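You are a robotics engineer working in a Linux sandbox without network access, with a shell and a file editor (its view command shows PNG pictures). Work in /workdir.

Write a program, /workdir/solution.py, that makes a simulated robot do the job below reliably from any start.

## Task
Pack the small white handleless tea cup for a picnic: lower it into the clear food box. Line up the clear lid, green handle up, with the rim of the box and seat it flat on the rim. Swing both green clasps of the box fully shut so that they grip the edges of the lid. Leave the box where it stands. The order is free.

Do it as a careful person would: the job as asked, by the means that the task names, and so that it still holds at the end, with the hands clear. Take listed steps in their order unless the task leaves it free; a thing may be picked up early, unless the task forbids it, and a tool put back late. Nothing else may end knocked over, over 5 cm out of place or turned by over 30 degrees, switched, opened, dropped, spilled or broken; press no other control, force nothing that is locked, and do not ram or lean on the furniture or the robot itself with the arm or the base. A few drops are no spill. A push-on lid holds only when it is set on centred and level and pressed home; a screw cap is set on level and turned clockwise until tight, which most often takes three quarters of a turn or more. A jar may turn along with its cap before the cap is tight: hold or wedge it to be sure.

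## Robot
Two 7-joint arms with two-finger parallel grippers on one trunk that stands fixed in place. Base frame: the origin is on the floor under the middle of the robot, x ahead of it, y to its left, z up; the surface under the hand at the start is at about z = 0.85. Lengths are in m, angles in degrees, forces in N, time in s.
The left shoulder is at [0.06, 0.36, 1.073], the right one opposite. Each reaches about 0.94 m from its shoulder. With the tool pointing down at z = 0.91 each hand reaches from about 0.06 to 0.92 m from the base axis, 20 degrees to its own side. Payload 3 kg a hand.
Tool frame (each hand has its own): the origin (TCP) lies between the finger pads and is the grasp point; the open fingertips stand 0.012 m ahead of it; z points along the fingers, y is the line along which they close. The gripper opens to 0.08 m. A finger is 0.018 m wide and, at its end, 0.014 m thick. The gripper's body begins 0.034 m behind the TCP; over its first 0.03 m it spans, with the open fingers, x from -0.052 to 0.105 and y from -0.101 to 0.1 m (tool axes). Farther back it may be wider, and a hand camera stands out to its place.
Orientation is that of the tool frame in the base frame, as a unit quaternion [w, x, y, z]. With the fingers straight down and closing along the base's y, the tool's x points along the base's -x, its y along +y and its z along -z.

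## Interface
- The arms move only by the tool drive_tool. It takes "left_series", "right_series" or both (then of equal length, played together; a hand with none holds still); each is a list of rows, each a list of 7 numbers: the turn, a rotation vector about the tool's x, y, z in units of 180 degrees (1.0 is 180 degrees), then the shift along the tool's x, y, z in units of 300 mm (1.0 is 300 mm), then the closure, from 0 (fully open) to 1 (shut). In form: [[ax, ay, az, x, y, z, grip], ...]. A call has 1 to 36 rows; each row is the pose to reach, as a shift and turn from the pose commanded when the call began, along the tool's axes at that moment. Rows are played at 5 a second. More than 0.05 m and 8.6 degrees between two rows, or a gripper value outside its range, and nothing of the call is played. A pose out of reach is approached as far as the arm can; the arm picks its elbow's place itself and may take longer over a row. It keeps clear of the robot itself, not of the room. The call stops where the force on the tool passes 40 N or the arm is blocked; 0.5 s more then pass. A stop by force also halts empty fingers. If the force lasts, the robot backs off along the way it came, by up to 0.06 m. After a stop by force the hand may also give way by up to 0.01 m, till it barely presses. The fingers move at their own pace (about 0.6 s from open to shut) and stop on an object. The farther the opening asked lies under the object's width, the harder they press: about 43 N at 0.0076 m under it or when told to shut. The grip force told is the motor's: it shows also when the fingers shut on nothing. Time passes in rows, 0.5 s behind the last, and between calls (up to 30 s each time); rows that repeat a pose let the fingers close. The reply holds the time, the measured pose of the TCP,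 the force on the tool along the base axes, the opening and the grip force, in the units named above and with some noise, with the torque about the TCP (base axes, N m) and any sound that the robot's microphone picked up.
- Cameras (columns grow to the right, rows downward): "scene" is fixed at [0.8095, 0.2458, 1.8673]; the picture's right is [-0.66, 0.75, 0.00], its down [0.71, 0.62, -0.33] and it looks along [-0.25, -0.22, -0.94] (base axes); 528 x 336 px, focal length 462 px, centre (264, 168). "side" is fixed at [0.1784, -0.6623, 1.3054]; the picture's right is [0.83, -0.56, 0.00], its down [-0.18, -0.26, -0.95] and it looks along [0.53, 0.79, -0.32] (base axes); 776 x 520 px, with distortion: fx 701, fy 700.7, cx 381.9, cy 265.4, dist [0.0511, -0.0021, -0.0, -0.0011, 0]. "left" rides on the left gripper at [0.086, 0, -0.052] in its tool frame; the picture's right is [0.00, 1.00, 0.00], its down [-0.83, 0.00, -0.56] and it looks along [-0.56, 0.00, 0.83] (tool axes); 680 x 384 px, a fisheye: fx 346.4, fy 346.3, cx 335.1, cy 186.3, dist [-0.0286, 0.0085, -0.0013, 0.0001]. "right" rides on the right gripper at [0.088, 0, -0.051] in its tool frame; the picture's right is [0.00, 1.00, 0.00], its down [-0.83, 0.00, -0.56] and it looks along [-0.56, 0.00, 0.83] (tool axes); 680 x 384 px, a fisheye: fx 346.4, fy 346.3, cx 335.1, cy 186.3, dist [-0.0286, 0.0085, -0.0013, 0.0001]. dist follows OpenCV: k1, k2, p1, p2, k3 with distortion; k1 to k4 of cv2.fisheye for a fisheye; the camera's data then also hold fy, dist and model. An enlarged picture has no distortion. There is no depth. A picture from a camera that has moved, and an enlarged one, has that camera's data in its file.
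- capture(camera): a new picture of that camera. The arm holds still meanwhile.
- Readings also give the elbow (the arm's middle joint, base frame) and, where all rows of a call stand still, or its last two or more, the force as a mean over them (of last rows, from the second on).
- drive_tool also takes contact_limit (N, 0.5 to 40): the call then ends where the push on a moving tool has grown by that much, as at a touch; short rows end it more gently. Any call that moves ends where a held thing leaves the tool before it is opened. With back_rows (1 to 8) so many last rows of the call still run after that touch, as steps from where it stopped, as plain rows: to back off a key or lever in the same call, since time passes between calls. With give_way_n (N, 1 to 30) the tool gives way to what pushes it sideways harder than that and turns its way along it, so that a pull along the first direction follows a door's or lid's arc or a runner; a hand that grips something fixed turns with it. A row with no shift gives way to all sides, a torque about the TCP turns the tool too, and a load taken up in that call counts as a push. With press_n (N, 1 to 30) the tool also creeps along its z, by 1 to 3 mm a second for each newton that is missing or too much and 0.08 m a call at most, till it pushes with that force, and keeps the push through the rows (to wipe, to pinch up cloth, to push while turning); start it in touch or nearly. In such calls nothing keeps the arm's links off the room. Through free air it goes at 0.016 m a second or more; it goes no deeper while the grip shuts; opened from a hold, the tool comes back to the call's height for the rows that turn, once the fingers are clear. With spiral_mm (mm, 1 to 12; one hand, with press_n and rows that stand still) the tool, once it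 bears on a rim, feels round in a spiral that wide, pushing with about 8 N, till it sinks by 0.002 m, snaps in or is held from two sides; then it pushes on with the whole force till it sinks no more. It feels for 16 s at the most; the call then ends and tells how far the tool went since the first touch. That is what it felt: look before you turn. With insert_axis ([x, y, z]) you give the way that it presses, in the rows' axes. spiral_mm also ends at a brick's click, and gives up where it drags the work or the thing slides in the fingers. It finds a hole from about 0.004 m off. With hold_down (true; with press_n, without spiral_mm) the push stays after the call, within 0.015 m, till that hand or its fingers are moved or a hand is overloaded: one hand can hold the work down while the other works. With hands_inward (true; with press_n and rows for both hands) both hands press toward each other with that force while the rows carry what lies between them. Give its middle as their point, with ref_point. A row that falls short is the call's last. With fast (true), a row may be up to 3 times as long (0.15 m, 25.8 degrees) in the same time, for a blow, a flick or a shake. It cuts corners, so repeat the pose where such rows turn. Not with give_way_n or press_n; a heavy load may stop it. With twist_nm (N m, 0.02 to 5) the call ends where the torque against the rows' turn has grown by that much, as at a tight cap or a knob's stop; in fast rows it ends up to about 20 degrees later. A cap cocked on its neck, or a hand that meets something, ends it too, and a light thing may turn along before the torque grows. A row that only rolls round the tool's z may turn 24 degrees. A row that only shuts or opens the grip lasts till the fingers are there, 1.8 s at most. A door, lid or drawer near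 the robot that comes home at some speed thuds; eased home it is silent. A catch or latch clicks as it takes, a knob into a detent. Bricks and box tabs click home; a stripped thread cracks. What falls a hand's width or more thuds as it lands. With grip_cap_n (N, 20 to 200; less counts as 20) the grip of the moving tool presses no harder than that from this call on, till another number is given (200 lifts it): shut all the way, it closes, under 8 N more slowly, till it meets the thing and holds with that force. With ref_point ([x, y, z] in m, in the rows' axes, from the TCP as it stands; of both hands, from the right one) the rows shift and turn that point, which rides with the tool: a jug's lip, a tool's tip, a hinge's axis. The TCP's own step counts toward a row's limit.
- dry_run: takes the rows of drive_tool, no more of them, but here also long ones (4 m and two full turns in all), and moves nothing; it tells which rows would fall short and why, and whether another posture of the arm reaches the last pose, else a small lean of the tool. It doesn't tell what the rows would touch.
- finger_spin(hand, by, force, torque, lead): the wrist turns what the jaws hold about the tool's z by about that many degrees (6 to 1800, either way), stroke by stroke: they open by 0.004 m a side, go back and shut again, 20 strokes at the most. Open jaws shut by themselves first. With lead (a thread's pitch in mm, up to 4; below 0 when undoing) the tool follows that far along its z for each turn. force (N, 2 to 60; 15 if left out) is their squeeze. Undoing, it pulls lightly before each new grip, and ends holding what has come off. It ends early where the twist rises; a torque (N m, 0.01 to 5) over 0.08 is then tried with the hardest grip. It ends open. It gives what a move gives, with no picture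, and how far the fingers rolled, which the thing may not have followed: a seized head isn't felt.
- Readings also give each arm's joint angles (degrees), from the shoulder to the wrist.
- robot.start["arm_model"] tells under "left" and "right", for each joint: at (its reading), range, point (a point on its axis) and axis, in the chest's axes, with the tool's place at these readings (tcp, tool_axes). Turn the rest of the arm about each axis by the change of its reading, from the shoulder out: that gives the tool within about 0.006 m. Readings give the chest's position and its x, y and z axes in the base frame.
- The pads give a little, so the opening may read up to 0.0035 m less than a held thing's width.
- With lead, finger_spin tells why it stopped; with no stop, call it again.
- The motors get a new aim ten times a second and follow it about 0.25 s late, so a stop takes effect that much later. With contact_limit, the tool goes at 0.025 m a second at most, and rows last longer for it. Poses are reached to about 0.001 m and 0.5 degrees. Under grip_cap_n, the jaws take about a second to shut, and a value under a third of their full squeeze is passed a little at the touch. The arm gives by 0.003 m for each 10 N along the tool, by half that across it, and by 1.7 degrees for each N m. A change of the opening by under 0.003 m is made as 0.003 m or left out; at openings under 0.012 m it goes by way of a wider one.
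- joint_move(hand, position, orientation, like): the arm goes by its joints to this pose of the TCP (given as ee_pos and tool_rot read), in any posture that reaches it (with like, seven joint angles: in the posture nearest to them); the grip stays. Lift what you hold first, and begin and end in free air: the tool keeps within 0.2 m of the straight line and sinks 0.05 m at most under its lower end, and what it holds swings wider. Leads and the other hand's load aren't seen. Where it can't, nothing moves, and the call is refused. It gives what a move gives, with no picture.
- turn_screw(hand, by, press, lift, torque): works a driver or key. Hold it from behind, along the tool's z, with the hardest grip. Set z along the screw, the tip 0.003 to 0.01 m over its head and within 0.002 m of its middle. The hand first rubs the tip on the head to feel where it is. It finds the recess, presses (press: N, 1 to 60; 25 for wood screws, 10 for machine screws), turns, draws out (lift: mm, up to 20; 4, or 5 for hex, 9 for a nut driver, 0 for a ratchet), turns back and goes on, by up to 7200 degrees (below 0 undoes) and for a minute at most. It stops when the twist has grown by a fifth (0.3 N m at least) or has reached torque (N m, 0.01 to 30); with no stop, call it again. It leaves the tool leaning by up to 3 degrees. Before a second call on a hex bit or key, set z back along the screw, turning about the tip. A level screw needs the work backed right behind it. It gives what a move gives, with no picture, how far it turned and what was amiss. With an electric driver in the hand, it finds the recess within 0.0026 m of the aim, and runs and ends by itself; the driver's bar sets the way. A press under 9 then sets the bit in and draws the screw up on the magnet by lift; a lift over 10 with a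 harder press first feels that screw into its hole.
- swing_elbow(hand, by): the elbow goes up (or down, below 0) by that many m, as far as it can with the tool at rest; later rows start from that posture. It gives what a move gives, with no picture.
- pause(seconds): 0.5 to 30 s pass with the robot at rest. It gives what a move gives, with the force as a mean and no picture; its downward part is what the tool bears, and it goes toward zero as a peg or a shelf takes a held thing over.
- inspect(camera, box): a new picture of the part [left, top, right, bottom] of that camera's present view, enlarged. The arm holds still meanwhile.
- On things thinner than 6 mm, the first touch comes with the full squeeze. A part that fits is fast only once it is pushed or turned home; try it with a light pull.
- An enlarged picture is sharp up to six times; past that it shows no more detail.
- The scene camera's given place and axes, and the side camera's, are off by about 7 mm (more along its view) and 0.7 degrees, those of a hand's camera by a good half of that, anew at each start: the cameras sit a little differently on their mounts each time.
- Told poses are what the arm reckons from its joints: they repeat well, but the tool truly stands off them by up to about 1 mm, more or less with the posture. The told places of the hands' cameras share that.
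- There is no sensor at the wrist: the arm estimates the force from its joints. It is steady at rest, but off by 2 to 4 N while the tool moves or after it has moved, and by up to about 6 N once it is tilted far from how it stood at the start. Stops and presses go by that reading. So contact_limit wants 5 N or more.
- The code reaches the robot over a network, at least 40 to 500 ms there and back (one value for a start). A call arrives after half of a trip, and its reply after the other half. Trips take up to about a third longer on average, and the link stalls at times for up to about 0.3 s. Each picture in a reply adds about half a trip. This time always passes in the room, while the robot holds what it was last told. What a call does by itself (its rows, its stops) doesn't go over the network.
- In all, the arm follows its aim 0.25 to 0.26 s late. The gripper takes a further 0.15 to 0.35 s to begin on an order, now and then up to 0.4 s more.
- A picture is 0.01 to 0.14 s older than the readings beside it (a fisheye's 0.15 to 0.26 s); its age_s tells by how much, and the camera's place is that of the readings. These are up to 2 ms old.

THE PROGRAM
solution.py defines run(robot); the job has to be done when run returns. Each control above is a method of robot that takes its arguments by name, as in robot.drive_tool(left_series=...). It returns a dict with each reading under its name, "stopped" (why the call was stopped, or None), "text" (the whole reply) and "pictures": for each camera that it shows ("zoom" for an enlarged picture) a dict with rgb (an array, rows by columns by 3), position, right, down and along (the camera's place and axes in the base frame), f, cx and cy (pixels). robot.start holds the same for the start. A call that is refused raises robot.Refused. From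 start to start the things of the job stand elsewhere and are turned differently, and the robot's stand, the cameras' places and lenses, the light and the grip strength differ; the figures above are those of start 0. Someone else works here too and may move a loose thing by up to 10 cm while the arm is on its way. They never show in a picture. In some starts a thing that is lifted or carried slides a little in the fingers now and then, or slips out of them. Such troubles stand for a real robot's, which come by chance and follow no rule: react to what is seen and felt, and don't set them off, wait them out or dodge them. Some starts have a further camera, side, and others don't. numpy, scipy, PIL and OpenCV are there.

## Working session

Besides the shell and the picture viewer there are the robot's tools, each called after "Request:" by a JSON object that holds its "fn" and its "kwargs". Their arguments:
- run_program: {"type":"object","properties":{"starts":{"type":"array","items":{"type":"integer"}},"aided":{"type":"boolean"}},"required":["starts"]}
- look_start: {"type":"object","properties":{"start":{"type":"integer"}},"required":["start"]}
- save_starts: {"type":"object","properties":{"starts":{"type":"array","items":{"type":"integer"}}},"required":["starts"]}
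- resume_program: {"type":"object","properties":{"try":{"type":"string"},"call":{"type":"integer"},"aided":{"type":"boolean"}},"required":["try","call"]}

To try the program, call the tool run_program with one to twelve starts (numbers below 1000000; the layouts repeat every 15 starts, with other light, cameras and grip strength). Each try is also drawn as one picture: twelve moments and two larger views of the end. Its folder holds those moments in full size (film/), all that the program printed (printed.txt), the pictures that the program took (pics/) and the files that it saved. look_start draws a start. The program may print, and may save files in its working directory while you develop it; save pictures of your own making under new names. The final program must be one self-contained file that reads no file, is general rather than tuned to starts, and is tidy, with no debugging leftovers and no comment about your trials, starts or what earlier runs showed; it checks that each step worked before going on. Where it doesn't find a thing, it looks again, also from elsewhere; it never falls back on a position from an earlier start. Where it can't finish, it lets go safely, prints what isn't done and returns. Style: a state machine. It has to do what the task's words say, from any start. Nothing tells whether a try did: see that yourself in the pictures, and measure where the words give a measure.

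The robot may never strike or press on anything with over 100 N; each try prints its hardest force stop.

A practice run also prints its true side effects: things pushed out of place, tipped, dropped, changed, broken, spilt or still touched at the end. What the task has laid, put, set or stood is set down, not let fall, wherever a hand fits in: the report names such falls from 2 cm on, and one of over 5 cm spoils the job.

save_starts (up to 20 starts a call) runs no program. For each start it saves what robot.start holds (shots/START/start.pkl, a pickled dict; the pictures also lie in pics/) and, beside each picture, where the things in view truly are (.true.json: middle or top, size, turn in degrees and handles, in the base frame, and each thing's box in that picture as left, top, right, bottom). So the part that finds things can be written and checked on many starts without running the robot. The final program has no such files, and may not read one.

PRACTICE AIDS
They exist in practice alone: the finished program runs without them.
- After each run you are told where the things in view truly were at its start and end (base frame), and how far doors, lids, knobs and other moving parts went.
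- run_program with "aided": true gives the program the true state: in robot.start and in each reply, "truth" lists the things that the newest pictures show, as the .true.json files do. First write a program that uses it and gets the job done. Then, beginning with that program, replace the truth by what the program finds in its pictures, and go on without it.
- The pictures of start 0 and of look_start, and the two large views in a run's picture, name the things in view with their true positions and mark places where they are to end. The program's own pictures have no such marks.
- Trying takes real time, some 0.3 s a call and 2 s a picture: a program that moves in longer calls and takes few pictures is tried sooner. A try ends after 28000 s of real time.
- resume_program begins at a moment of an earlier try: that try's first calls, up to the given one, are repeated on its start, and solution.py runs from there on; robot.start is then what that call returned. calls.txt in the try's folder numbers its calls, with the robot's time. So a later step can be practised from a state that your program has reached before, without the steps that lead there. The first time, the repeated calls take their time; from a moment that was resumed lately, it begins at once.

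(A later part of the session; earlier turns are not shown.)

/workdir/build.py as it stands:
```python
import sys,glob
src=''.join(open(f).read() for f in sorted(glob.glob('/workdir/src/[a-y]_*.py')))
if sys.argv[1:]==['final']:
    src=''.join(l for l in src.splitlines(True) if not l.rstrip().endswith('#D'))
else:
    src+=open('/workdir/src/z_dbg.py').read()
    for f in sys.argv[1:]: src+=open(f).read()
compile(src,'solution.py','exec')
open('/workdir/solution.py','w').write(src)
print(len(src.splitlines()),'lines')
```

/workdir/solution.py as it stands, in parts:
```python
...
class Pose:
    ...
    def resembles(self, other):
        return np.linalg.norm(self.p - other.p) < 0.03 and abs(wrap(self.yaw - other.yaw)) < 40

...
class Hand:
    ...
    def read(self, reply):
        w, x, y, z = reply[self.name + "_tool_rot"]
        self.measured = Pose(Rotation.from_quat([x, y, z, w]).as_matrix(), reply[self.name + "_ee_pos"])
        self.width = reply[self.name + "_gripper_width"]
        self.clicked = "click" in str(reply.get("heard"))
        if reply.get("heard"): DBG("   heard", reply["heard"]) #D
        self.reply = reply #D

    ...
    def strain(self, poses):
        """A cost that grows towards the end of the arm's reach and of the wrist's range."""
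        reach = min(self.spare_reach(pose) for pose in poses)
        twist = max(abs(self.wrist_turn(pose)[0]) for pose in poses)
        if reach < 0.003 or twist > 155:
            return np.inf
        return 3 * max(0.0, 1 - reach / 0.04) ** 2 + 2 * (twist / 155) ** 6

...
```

```bash
cd /workdir; sed -n 1,330p src/e_job.py
```

```text
# ---------------------------------------------------------------- the job

LOOKOUTS = [(0.46, 0.24, 0), (0.6, 0.2, -50), (0.5, 0.42, 10), (0.62, 0.28, 0), (0.66, 0.3, -110)]  # left hand
CALIBRATION_VIEWS = [(60, 0), (20, 12), (-20, -25), (-60, 0)]   # yaw and pitch
SEATING_SHIFTS = [(0, 0), (0, 0), (1, 0), (-1, 0), (0, 1), (0, -1), (1, 1), (-1, -1), (1, -1), (-1, 1)]  # mm
CUP_WIDTHS, HANDLE_WIDTHS = (0.054, 0.066), (0.003, 0.01)
HANDLE_OPENING, STROKE_OPENING = 0.04, 0.05


# The side of one finger lifts a clasp by friction, takes hold again further down and swings it home.
# Each stage: the clasp's angle, how far the finger bears on it and how far its tip reaches below the heel.
STROKE = [(100, -0.005, 0.006), (100, 0.0035, 0.006), (75, 0.0055, 0.006), (75, 0.0015, 0.006),
          (75, 0.0015, 0.016), (75, 0.006, 0.016), (40, 0.006, 0.0125), (13, 0.006, 0.009)]
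LAST_PUSHES = [(angle, 0.006, 0.009) for angle in range(9, -12, -4)]


def stroke(hinge, tilt, camera_inboard, finger, stages):
    """The tool poses for these stages of the stroke, with the tool held in the given way."""
    facing = 1 if camera_inboard else -1
    tool = pointing(np.zeros(3), 90 - 90 * facing, tilt * facing)
    poses = []
    for angle, bears_on, below in stages:
        heel, lip = CLASP_SECTION[:2] @ turn(-Y * angle)
        proud = max(0.0, (heel - lip) @ tool.R[:, 0] * facing)
        contact = [facing * (FINGER_WIDTH / 2 + proud - bears_on), finger * 0.03, FINGERTIP - below]
        poses.append(hinge @ tool.shifted(heel - tool(contact)))
    return poses


def subdivided(stages):
    """The stages with steps of no more than 5 degrees or 3 mm between them."""
    return np.concatenate([np.linspace(a, b, int(np.max(np.abs(np.subtract(b, a)) / [5, 0.003, 0.003])) + 2)[1:]
                           for a, b in zip(stages, stages[1:])])


class Job:
    """The states of the job; each checks its own outcome and returns the state that follows."""

    def __init__(self, robot):
        self.left, self.right = self.hands = Hand(robot, "left"), Hand(robot, "right")
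        self.views, self.tried = [], []
        self.box = self.cup = self.fallen = self.lid = None
        self.hand = self.left
        self.picked_at = self.hold = self.seat = self.counter = None
        self.covered = False
        self.open_ends, self.clicked_ends = [], set()

    # ---- looking and planning

    def use(self, hand):
        """Makes this the working hand, with the other one out of its way."""
        self.hand = hand
        for other in self.hands:
            if other is not hand and np.linalg.norm(other.pose.p - other.rest.p) > 0.02:
                other.travel(other.rest)
        return hand

    def look(self):
        view = self.hand.look()
        if self.hand.calibrated:
            self.views.append(view)
        return view

    def search(self, hands, finder, name):
        """Looks from one place after another until the finder sees its thing."""
        for (x, y, yaw), hand in itertools.product(LOOKOUTS, hands):
            self.use(hand).travel(pointing([x, y * hand.side, 1.2], yaw * hand.side))
            found = finder(self.look())
            if found is not None:
                return found
        raise Setback(f"the {name} is not to be seen")

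    def update_box(self, view):
        """Measures the box anew; False if the picture does not show it."""
        shape = COVERED_BOX if self.covered else BOX
        box = fit(view, shape, self.box, STANDING) or spot(view, shape, self.box.p[2], STANDING)
        if box:
            self.box = box @ Pose.level(np.zeros(3), 180 * round((self.box.yaw - box.yaw) / 180))
        return box is not None

    def watch_box(self):
        """Looks at the box from above, across its length, and from other sides if need be."""
        hand = self.hand
        poses = [hand.drawn_in(watching(self.box(Z * BOX_HEIGHT), distance, self.box.yaw + yaw, 10))
                 for distance, yaw in ((0.21, 90), (0.21, -90), (0.3, 45), (0.3, -135))]
        poses = [pose for pose in poses if np.isfinite(hand.strain([pose]))]
        for pose in sorted(poses, key=lambda pose: (pose.p[2] > TRAVEL + 0.1, abs(hand.wrist_turn(pose)[0]))):
            hand.travel(pose)
            view = self.look()
            if self.update_box(view):
                return view
        shape = COVERED_BOX if self.covered else BOX
        self.box = self.search(self.hands, lambda view: spot(view, shape, self.box.p[2], STANDING), "box")
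        raise Setback("the box was not where it had been")

    def seen_empty(self, points):
        return np.any([view.sample(view.bare, points[None])[0] > 0.5 for view in self.views], axis=0)

    def crowding(self, pose, opening, clutter=True):
        """A cost for how much of the gripper dips into the box or into room not seen to be empty."""
        points = pose(underside(opening))
        x, y, z = np.abs(self.box.inverse()(points)).T
        top = np.zeros(len(points))
        top[(x < 0.118) & (y < 0.04)] = 0.0 if self.covered else HINGE[2] + 0.008
        top[(x < HALF_LENGTH) & (y < HALF_WIDTH)] = BOX_HEIGHT + 0.004 * self.covered
        if self.covered:
            top[(x < 0.04) & (y < 0.006)] = SEAT + HANDLE_HEIGHT + 0.004
        cost = 1000 * np.clip(top - z, 0, None).sum()
        if clutter:
            unknown = ~self.seen_empty(points) & (points[:, 0] > CLUTTER_FROM)
            cost += 20 * np.clip(CLUTTER_HEIGHT - z[unknown], 0, 0.025).sum()
        return cost

    def choose(self, options, name):
        """Takes the cheapest of (cost, hand, poses, plan) in reach; one that was tried before costs more."""
        rated = [(cost + hand.strain(poses) + sum(poses[0].resembles(pose) for pose in self.tried), hand, poses, plan)
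                 for cost, hand, poses, plan in options]
        for cost, hand, poses, plan in sorted(rated, key=lambda option: option[0])[:15]:
            if np.isfinite(cost) and self.use(hand).can_reach([hand.raised(poses[0]), *poses]):
                DBG("   chose", hand.name, "cost %.2f" % cost, "strain %.2f" % hand.strain(poses), "spare %.3f" % min(hand.spare_reach(p) for p in poses), "twist", [round(hand.wrist_turn(p)[0]) for p in poses], "yaw %.0f lean %.0f" % (sum(hand.wrist_turn(poses[0])), 180 - poses[0].tilt), [x for x in plan if not isinstance(x, Pose)] if isinstance(plan, tuple) else "") #D
                self.tried.append(poses[0])
                return hand, plan
        raise Setback(f"no hand reaches the {name}")

    def check_hold(self, widths, name):
        if not widths[0] < self.hand.width < widths[1]:
            raise Setback(f"the {name} is not between the fingers")

    def let_go(self):
        """Sets down what is still held where it was taken from, and lifts the hand clear."""
        hand, place, self.picked_at = self.hand, self.picked_at, None
        if place:
            hand.settle(2.0)
            if hand.width > hand.opening + 0.002:
                if np.linalg.norm(hand.pose.p - place.p) > 0.01:
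                    hand.travel(place.shifted(Z * 0.04))
                hand.touch(place.shifted(-Z * 0.005), 0.003, 6)
                hand.grip(min(FULL_OPENING, hand.width + HANDLE_OPENING))
        hand.rise()
        if place:
            hand.grip(FULL_OPENING)

    # ---- states

    def find_box(self):
        self.box = self.search(self.hands[::-1], lambda view: spot(view, BOX, COUNTER, UNCALIBRATED), "box")
        return "calibrate"

    def calibrate(self):
        for hand in (self.right, self.left):
            if hand.calibrated:
                continue
            target, views, poses = self.box(Z * BOX_HEIGHT), [], []
            for yaw, pitch in CALIBRATION_VIEWS:
                yaw = bearing(target - hand.shoulder) + yaw * hand.side
                self.use(hand).travel(hand.drawn_in(watching(target, 0.23, yaw, pitch)))
                view = self.look()
                pose = fit(view, BOX, self.box, UNCALIBRATED) or spot(view, BOX, COUNTER, UNCALIBRATED)
                if pose:
                    views.append(view)
                    poses.append(pose)
            if len(views) < 3:
                raise Setback("the box shows in too few pictures")
            mount, box, quality = calibrate(views, poses)
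            DBG("   calib", hand.name, mount.p * 1e3, np.degrees(Rotation.from_matrix(mount.R).as_rotvec()), box.p * 1e3, box.yaw, "q %.2f" % quality) #D
            if quality < 0.45 or abs(box.p[2] - COUNTER) > 0.01:
                raise Setback("the pictures of the box do not agree")
            hand.mount, hand.calibrated, self.box = mount, True, box
            self.views += views
        return "find cup"

    def find_cup(self):
        def finder(view):
            foot = spot_cup(view, self.box.p[2])
            self.fallen = None if foot is not None else spot_fallen_cup(view, self.box.p[2])
            return self.fallen.p if self.fallen else foot

        self.cup = self.search(self.hands, finder, "cup")
        if np.all(np.abs(self.box.inverse()(self.cup))[:2] < [HALF_LENGTH, HALF_WIDTH]):
            return "find lid" if self.fallen else "check cup"
        return "stand cup" if self.fallen else "pick cup"

    def stand_cup(self):
        """Takes the fallen cup from above and tips it so far upright that it settles on its foot."""
        ring = 0.05 * turn(np.outer(np.arange(0, 360, 30), Z))[:, :, 0]
        places = [self.box.p + [0, y, 0] for y in np.arange(-0.45, 0.46, 0.06)]
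        places = [place for place in places if self.seen_empty(place + ring).all()]
        options = []
        for pitch in (65, 80, -52):
            side = np.sign(pitch)
            hold = pointing(Z * (CUP_HEIGHT - 0.016), 0, pitch) @ Pose.level(-Z * 0.005)
            lying = Pose(turn(Z * 90 * (1 + side)) @ turn(-Y * 90 * side), -X * CUP_HEIGHT / 2) @ hold
            tipped = Pose(turn(-Y * 18 * side), Z * 0.009) @ hold
            grasp = self.fallen @ lying
            for place, yaw in itertools.product(places, range(0, 360, 30)):
                release = Pose.level(place, yaw) @ tipped
                cost = (self.crowding(grasp, FULL_OPENING) + self.crowding(release, FULL_OPENING) + (pitch != 65)
                        + 40 * max(0.0, 0.25 - np.linalg.norm((release(-Z * 0.15) - self.box.p)[:2])))
                poses = [grasp.shifted(Z * 0.06), grasp, release.shifted(Z * 0.1), release]
                options += [(cost, hand, poses, (lying, release)) for hand in self.hands]
        hand, (lying, release) = self.choose(options, "fallen cup")

        hand.opening = FULL_OPENING
        hand.travel((self.fallen @ lying).shifted(Z * 0.08))
        fallen = spot_fallen_cup(self.look(), self.box.p[2], self.fallen.p, 0.015, least=0.5)
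        if fallen is None or abs(wrap(fallen.yaw - self.fallen.yaw)) > 20:
            raise Setback("the cup does not lie as it did")
        self.take_cup(fallen @ lying)
        hand.travel(release.shifted(Z * 0.025))
        if not hand.touch(release.shifted(-Z * 0.012), 0.0015, 5):
            raise Setback("the cup did not meet the counter")
        hand.grip(FULL_OPENING)
        self.picked_at = None
        hand.move(hand.pose @ Pose.level(-Z * 0.06), 0.004)
        return "find cup"

    def take_cup(self, grasp):
        hand = self.hand
        hand.move(grasp.shifted(Z * 0.045))
        hand.move(grasp, 0.005, contact_limit=8)
        self.picked_at = grasp
        hand.grip(0.0, grip_cap_n=30)
        DBG("   width", hand.width) #D
        self.check_hold(CUP_WIDTHS, "cup")
        hand.rise()
        self.check_hold(CUP_WIDTHS, "cup")

    def pick_cup(self):
        options = []
        for pitch, depth, yaw in itertools.product((0, 8, 16, -8), (0.013, 0.007), range(0, 360, 15)):
            hold = pointing(Z * (CUP_HEIGHT - depth), 0, pitch)
            grasp = Pose.level(self.cup, yaw) @ hold
            cost = self.crowding(grasp, FULL_OPENING) + abs(pitch) / 8 + (depth < 0.01)
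            for hand, side in itertools.product(self.hands, (90, -90)):
                seat = Pose.level(Z * BOX_FLOOR, side)
                poses = [grasp.shifted(Z * 0.06), grasp, (self.box @ seat @ hold).shifted(Z * 0.1)]
                options.append((cost + 0.5 * (hand is not self.hand), hand, poses, (grasp, hold, seat)))
        hand, (grasp, self.hold, self.seat) = self.choose(options, "cup")

        hand.opening = FULL_OPENING
        hand.travel(grasp.shifted(Z * 0.065))
        cup = spot_cup(self.look(), self.cup[2], self.cup, 0.015, least=0.45)
        if cup is None:
            raise Setback("the cup is not where it was")
        self.take_cup(grasp.shifted(cup - self.cup))
        return "place cup"

    def place_cup(self):
        hand = self.hand
        hand.travel(hand.raised(self.box @ self.seat @ self.hold))
        if not self.update_box(self.look()):
            self.watch_box()
        place = self.box @ self.seat @ self.hold
        hand.move(place.shifted(Z * 0.1))
        self.check_hold(CUP_WIDTHS, "cup")
        hand.touch(place.shifted(Z * 0.012), 0.005, 8)
        landed = hand.touch(place.shifted(-Z * 0.008), 0.0015, 5)
        self.check_hold(CUP_WIDTHS, "cup")
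        DBG("   landed", landed, (hand.pose.p - place.p) * 1e3) #D
        if not landed or hand.pose.p[2] > place.p[2] + 0.025:
            raise Setback("the cup did not come to rest on the floor of the box")
        hand.grip(FULL_OPENING)
        self.picked_at = None
        hand.move(place.shifted(Z * 0.05), 0.01)
        return "check cup"

    def check_cup(self):
        view = self.watch_box()
        if spot_cup(view, self.box.p[2] + BOX_FLOOR, self.box.p, HALF_LENGTH - CUP_RADIUS) is None:
            raise Setback("the cup does not stand in the box")
        return "find lid"

    def find_lid(self):
        def finder(view):
            for foot in (0.0, BOX_HEIGHT):
                lid = spot(view, LID, self.box.p[2] + foot, LOOSE)
                if shows_handle(view, lid):
                    return lid
            return None

        self.covered = False
        self.lid = self.search(self.hands[::-1], finder, "lid")
        return "pick lid"

    def pick_lid(self):
        options = []
        for pitch, roll, end in itertools.product((0, 7, 14, -7, -14), (0, 7, -7, 14, -14), (0, 180)):
            # Off centre towards the camera, so that the lid's near edge stays in the picture.
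            hold = Pose.level(np.zeros(3), end) @ pointing([-0.011, 0, HANDLE_HEIGHT - 0.004], 0, pitch, roll)
            grasp = self.lid @ hold
            cost = self.crowding(grasp, HANDLE_OPENING, False) + (abs(pitch) + 1.5 * abs(roll)) / 10
            for hand, side in itertools.product(self.hands, (0, 180)):
                seat = Pose.level(Z * SEAT, side)
                poses = [grasp.shifted(Z * 0.07), grasp, (self.box @ seat @ hold).shifted(Z * 0.04)]
                options.append((cost + 0.3 * (hand is not self.hand), hand, poses, (hold, seat)))
        hand, (self.hold, self.seat) = self.choose(options, "lid")

        hand.opening = HANDLE_OPENING
        hand.travel((self.lid @ self.hold).shifted(Z * 0.07))
        self.sight_lid()
        grasp = self.lid @ self.hold
        hand.move(grasp.shifted(Z * 0.035))
        hand.move(grasp, 0.005, contact_limit=8)
        self.sight_lid()
        self.picked_at = hand.pose
        hand.grip(0.0, grip_cap_n=200)
        DBG("   width", hand.width) #D
        self.check_hold(HANDLE_WIDTHS, "handle")
        self.hold = self.lid.inverse() @ hand.pose
        self.measure_hold()
        # The lid's own height on the counter is the best gauge for its height on the box.
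        foot = (hand.pose @ self.hold.inverse()).p[2]
        self.counter = foot if abs(foot - self.box.p[2]) < 0.005 else self.box.p[2]
        hand.rise()
        self.check_hold(HANDLE_WIDTHS, "handle")
        return "seat lid"

    def sight_lid(self):
        self.lid = fit(self.look(), LID, self.lid, LOOSE)
        if self.lid is None:
            raise Setback("the lid is not where it was")

    def measure_hold(self):
        """Measures how the lid sits in the fingers; returns the picture."""
        view = self.look()
        self.check_hold(HANDLE_WIDTHS, "handle")
        lid = fit(view, LID, self.hand.pose @ self.hold.inverse(), LOOSE, least=0.28)
        if lid is None:
```

```bash
cd /workdir; sed -n '331,$p' src/e_job.py; cat src/z_dbg.py
```

```text
            raise Setback("the lid does not show in the fingers")
        self.hold = lid.inverse() @ self.hand.pose
        return view

    def seat_lid(self):
        hand = self.hand
        for shift in SEATING_SHIFTS:
            self.line_up()
            seat = self.box @ self.seat.shifted(np.array([*shift, 0]) / 1000)
            hand.move((seat @ self.hold).shifted(Z * 0.02), 0.01)
            self.measure_hold()
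            place = seat @ self.hold
            for height in (0.011, 0.009, 0.008, 0.0075, 0.007):
                hand.move(place.shifted(Z * height))
                hand.settle()
                error = place.shifted(Z * height).inverse() @ hand.pose
                DBG("   align", error.p * 1e3, np.degrees(Rotation.from_matrix(error.R).as_rotvec())) #D
                if height < 0.01 and np.hypot(*error.p[:2]) < 0.0004 and abs(error.yaw) < 0.3:
                    break
            landed = hand.touch(place.shifted(-Z * 0.006), 0.001, 6)
            hand.settle()
            self.check_hold(HANDLE_WIDTHS, "handle")
            lid = hand.pose @ self.hold.inverse()
            DBG("   landed", landed, (self.box @ self.seat).inverse()(lid.p) * 1e3, "yaw %.2f" % wrap(lid.yaw - self.box.yaw, 180), "rel %.1f" % ((lid.p[2] - self.counter - SEAT) * 1e3), hand.reply[hand.name + "_ft_force"]) #D
            if landed and lid.p[2] < self.counter + SEAT + 0.0015:
                hand.grip(HANDLE_OPENING)
                self.picked_at, self.covered = None, True
                hand.rise()
                return "check box"
        raise Setback("the lid does not sink onto the rim")

    def line_up(self):
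        """Measures the held lid and the box in one picture, from where the box's end shows through the lid."""
        def viewpoint():
            place = self.box @ self.seat @ self.hold
            return place.shifted(0.025 * unit(place.R[:, 0] * [1, 1, 0]) + Z * 0.04)

        hand = self.hand
        for _ in range(4):
            hand.travel(viewpoint())
            if not self.update_box(self.measure_hold()):
                self.watch_box()
            elif np.linalg.norm(viewpoint().p - hand.pose.p) < 0.008:
                return
        raise Setback("the lid cannot be brought over the box")

    def check_box(self):
        view = self.watch_box()
        if not self.clicked_ends and not shows_handle(view, self.box.shifted(Z * SEAT)):
            print("check box: the lid does not lie on the rim")
            return "find lid"
        self.open_ends = []
        for end in (0, 180):
            angle = clasp_angle(view, hinge_frame(self.box, end))
            if angle is None or angle > CLASP_SHUT * (2 if end in self.clicked_ends else 1):
                self.open_ends.append(end)
        return "shut clasp" if self.open_ends else "done"

    def shut_clasp(self):
        # The far clasp first: its stroke edges the box away from what stands behind it.
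        end = max(self.open_ends, key=lambda end: hinge_frame(self.box, end).p[0])
        options = []
        for style in itertools.product((15, 8, 3), (True, False), (1, -1)):
            poses = stroke(hinge_frame(self.box, end), *style, [STROKE[0], STROKE[-1]])
            cost = self.crowding(poses[0], STROKE_OPENING) + {15: 0, 8: 0.5, 3: 50}[style[0]]
            options += [(cost + 0.3 * (hand is not self.hand), hand, poses, style) for hand in self.hands]
        watcher = self.hand
        hand, style = self.choose(options, "clasp")
        if hand is not watcher:
            self.watch_box()

        hinge = hinge_frame(self.box, end)
        start = stroke(hinge, *style, STROKE[:1])[0].shifted(hinge.R @ X * 0.00025 * style[0])
        hand.opening = STROKE_OPENING
        hand.travel(hand.drawn_in(start.shifted(Z * 0.06)))
        if clasp_angle(self.look(), hinge) is None:
            raise Setback("the clasp is not where it was")
        hand.move(start.shifted(Z * 0.045))
        if hand.touch(start, 0.005, 7):
            short = hand.pose.p[2] - start.p[2]
            if short > 0.004:
                raise Setback("something is in the way beside the clasp")
            hinge = hinge.shifted(Z * (short + 0.001))
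        hand.settle()
        DBG("   at clasp", (hand.pose.p - start.p) * 1e3) #D
        for stages in (subdivided(STROKE), *([push] for push in LAST_PUSHES)):
            stopped = hand.follow(stroke(hinge, *style, stages), contact_limit=15)
            DBG("   step", stages[-1][0]) #D
            if hand.clicked:
                self.clicked_ends.add(end)
            if stopped or hand.clicked:
                break
        hand.move(hand.pose.shifted(hinge.R @ X * 0.007))
        hand.rise()
        return "check box"


# For each state: what it does, how often at most, where to go on after a setback, and what is still to do.
STATES = {
    "find box": (Job.find_box, 5, "find box", "cup, lid and clasps"),
    "calibrate": (Job.calibrate, 5, "find box", "cup, lid and clasps"),
    "find cup": (Job.find_cup, 9, "find cup", "cup, lid and clasps"),
    "stand cup": (Job.stand_cup, 6, "find cup", "cup, lid and clasps"),
    "pick cup": (Job.pick_cup, 9, "find cup", "cup, lid and clasps"),
    "place cup": (Job.place_cup, 9, "find cup", "cup, lid and clasps"),
    "check cup": (Job.check_cup, 9, "find cup", "cup, lid and clasps"),
    "find lid": (Job.find_lid, 9, "find lid", "lid and clasps"),
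    "pick lid": (Job.pick_lid, 9, "find lid", "lid and clasps"),
    "seat lid": (Job.seat_lid, 9, "find lid", "lid and clasps"),
    "check box": (Job.check_box, 12, "check box", "clasps"),
    "shut clasp": (Job.shut_clasp, 6, "check box", "clasps"),
}


def run(robot):
    job = Job(robot)
    DBG_INIT(job) #D
    visits = dict.fromkeys(STATES, 0)
    state = "find box"
    while state != "done":
        action, most_visits, fallback, remaining = STATES[state]
        visits[state] += 1
        if visits[state] > most_visits:
            print(f"Giving up at '{state}'. Not done: {remaining}.")
            break
        DBG(state, job.hand.reply["clock"]) #D
        try:
            state = action(job)
        except (Setback, robot.Refused) as trouble:
            print(f"{state}: {trouble}")
            attempt(robot, job.let_go)
            state = fallback
    else:
        print("The cup is packed, the lid is seated and both clasps are shut.")
    attempt(robot, job.let_go)
    attempt(robot, lambda: job.use(None))
    DBG_END() #D


def attempt(robot, action):
    try:
        action()
    except (Setback, robot.Refused) as trouble:
        print(f"While clearing the hands: {trouble}")


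import pickle
np.set_printoptions(suppress=True, linewidth=200, precision=1)
_LOG, _LINES, _ST = [], [], {}
def DBG(*a):
    s = " ".join(str(x) for x in a); _LINES.append(s)
    if not s.startswith(" "): _ST["state"] = a[0]
    if _ST.get("echo"): print(s)
    else: open("debug.txt", "a").write(s + "\n")
def NAMES(shape): return {id(BOX): "box", id(LID): "lid", id(COVERED_BOX): "covered"}[id(shape)]
def CAPTURE(hand):
    r = hand.robot.capture(camera=hand.name); c = r["pictures"][hand.name]
    _LOG.append(dict(h=hand.name, tag=_ST.get("state"), c=c, R=hand.pose.R, p=hand.pose.p, w=hand.width, truth=r.get("truth"), mount=(hand.mount.R, hand.mount.p), box=_ST["job"].box and (_ST["job"].box.R, _ST["job"].box.p)))
    s = ""
    for t in r.get("truth") or []:
        if t["name"] in ("small tea cup", "clear food box", "clear box lid"): s += f" {t['name'][-3:]} {t['centre']} {t['yaw']} {t['tilt']};"
        if t["name"] == "green box clasp": s += f" c {t['now']};"
    DBG(f"  look#{len(_LOG) - 1}", hand.name, "t", hand.reply["clock"], s)
    return c
def DBG_INIT(job): _ST["job"] = job
def DBG_END():
    for l in _LOG: l["c"] = dict(l["c"], rgb=cv2.imencode(".png", l["c"]["rgb"])[1])
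    pickle.dump(_LOG, open("log.pkl", "wb"))
```

```bash
cd /workdir; python3 build.py final; awk 'length > 115 {print FILENAME": "FNR": "length}' solution.py; python3 -m pyflakes solution.py 2>&1 | head; grep -n "DBG\|CAPTURE\|truth\|reply\b" solution.py; python3 - <<'E'
import ast,re
s=open('/workdir/solution.py').read()
t=ast.parse(s)
names=set()
for n in ast.walk(t):
    if isinstance(n,(ast.FunctionDef,ast.ClassDef)): names.add(n.name)
    if isinstance(n,ast.Name) and isinstance(n.ctx,ast.Store): names.add(n.id)
    if isinstance(n,ast.Attribute) and isinstance(n.ctx,ast.Store): names.add(n.attr)
for n in sorted(names):
    if len(re.findall(r'\b'+re.escape(n)+r'\b',s))<2: print('unused',n)
E
```

```text
1024 lines
solution.py: 680: 118
python3.13: No module named pyflakes
453:    def read(self, reply):
454:        w, x, y, z = reply[self.name + "_tool_rot"]
455:        self.measured = Pose(Rotation.from_quat([x, y, z, w]).as_matrix(), reply[self.name + "_ee_pos"])
456:        self.width = reply[self.name + "_gripper_width"]
457:        self.clicked = "click" in str(reply.get("heard"))
528:            reply = self.robot.drive_tool(**self.rows(part), **options)
529:            self.read(reply)
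530:            self.pose = self.measured if reply["stopped"] else part[-1]
531:            if reply["stopped"]:
532:                if "left the tool" in reply["stopped"]:
534:                return reply["stopped"]
unused __call__
unused __matmul__
```

```bash
cd /workdir; python3 - <<'E'
p='src/e_job.py'
s=open(p).read()
old='''        rated = [(cost + hand.strain(poses) + sum(poses[0].resembles(pose) for pose in self.tried), hand, poses, plan)
                 for cost, hand, poses, plan in options]
'''
new='''        rated = [(cost + hand.strain(poses) + sum(map(poses[0].resembles, self.tried)), hand, poses, plan)
                 for cost, hand, poses, plan in options]
'''
assert old in s
open(p,'w').write(s.replace(old,new))
E
python3 build.py final; cp solution.py dev/final_v1.py; awk 'length > 115 {print FILENAME": "FNR": "length}' solution.py
```

```text
1024 lines
```

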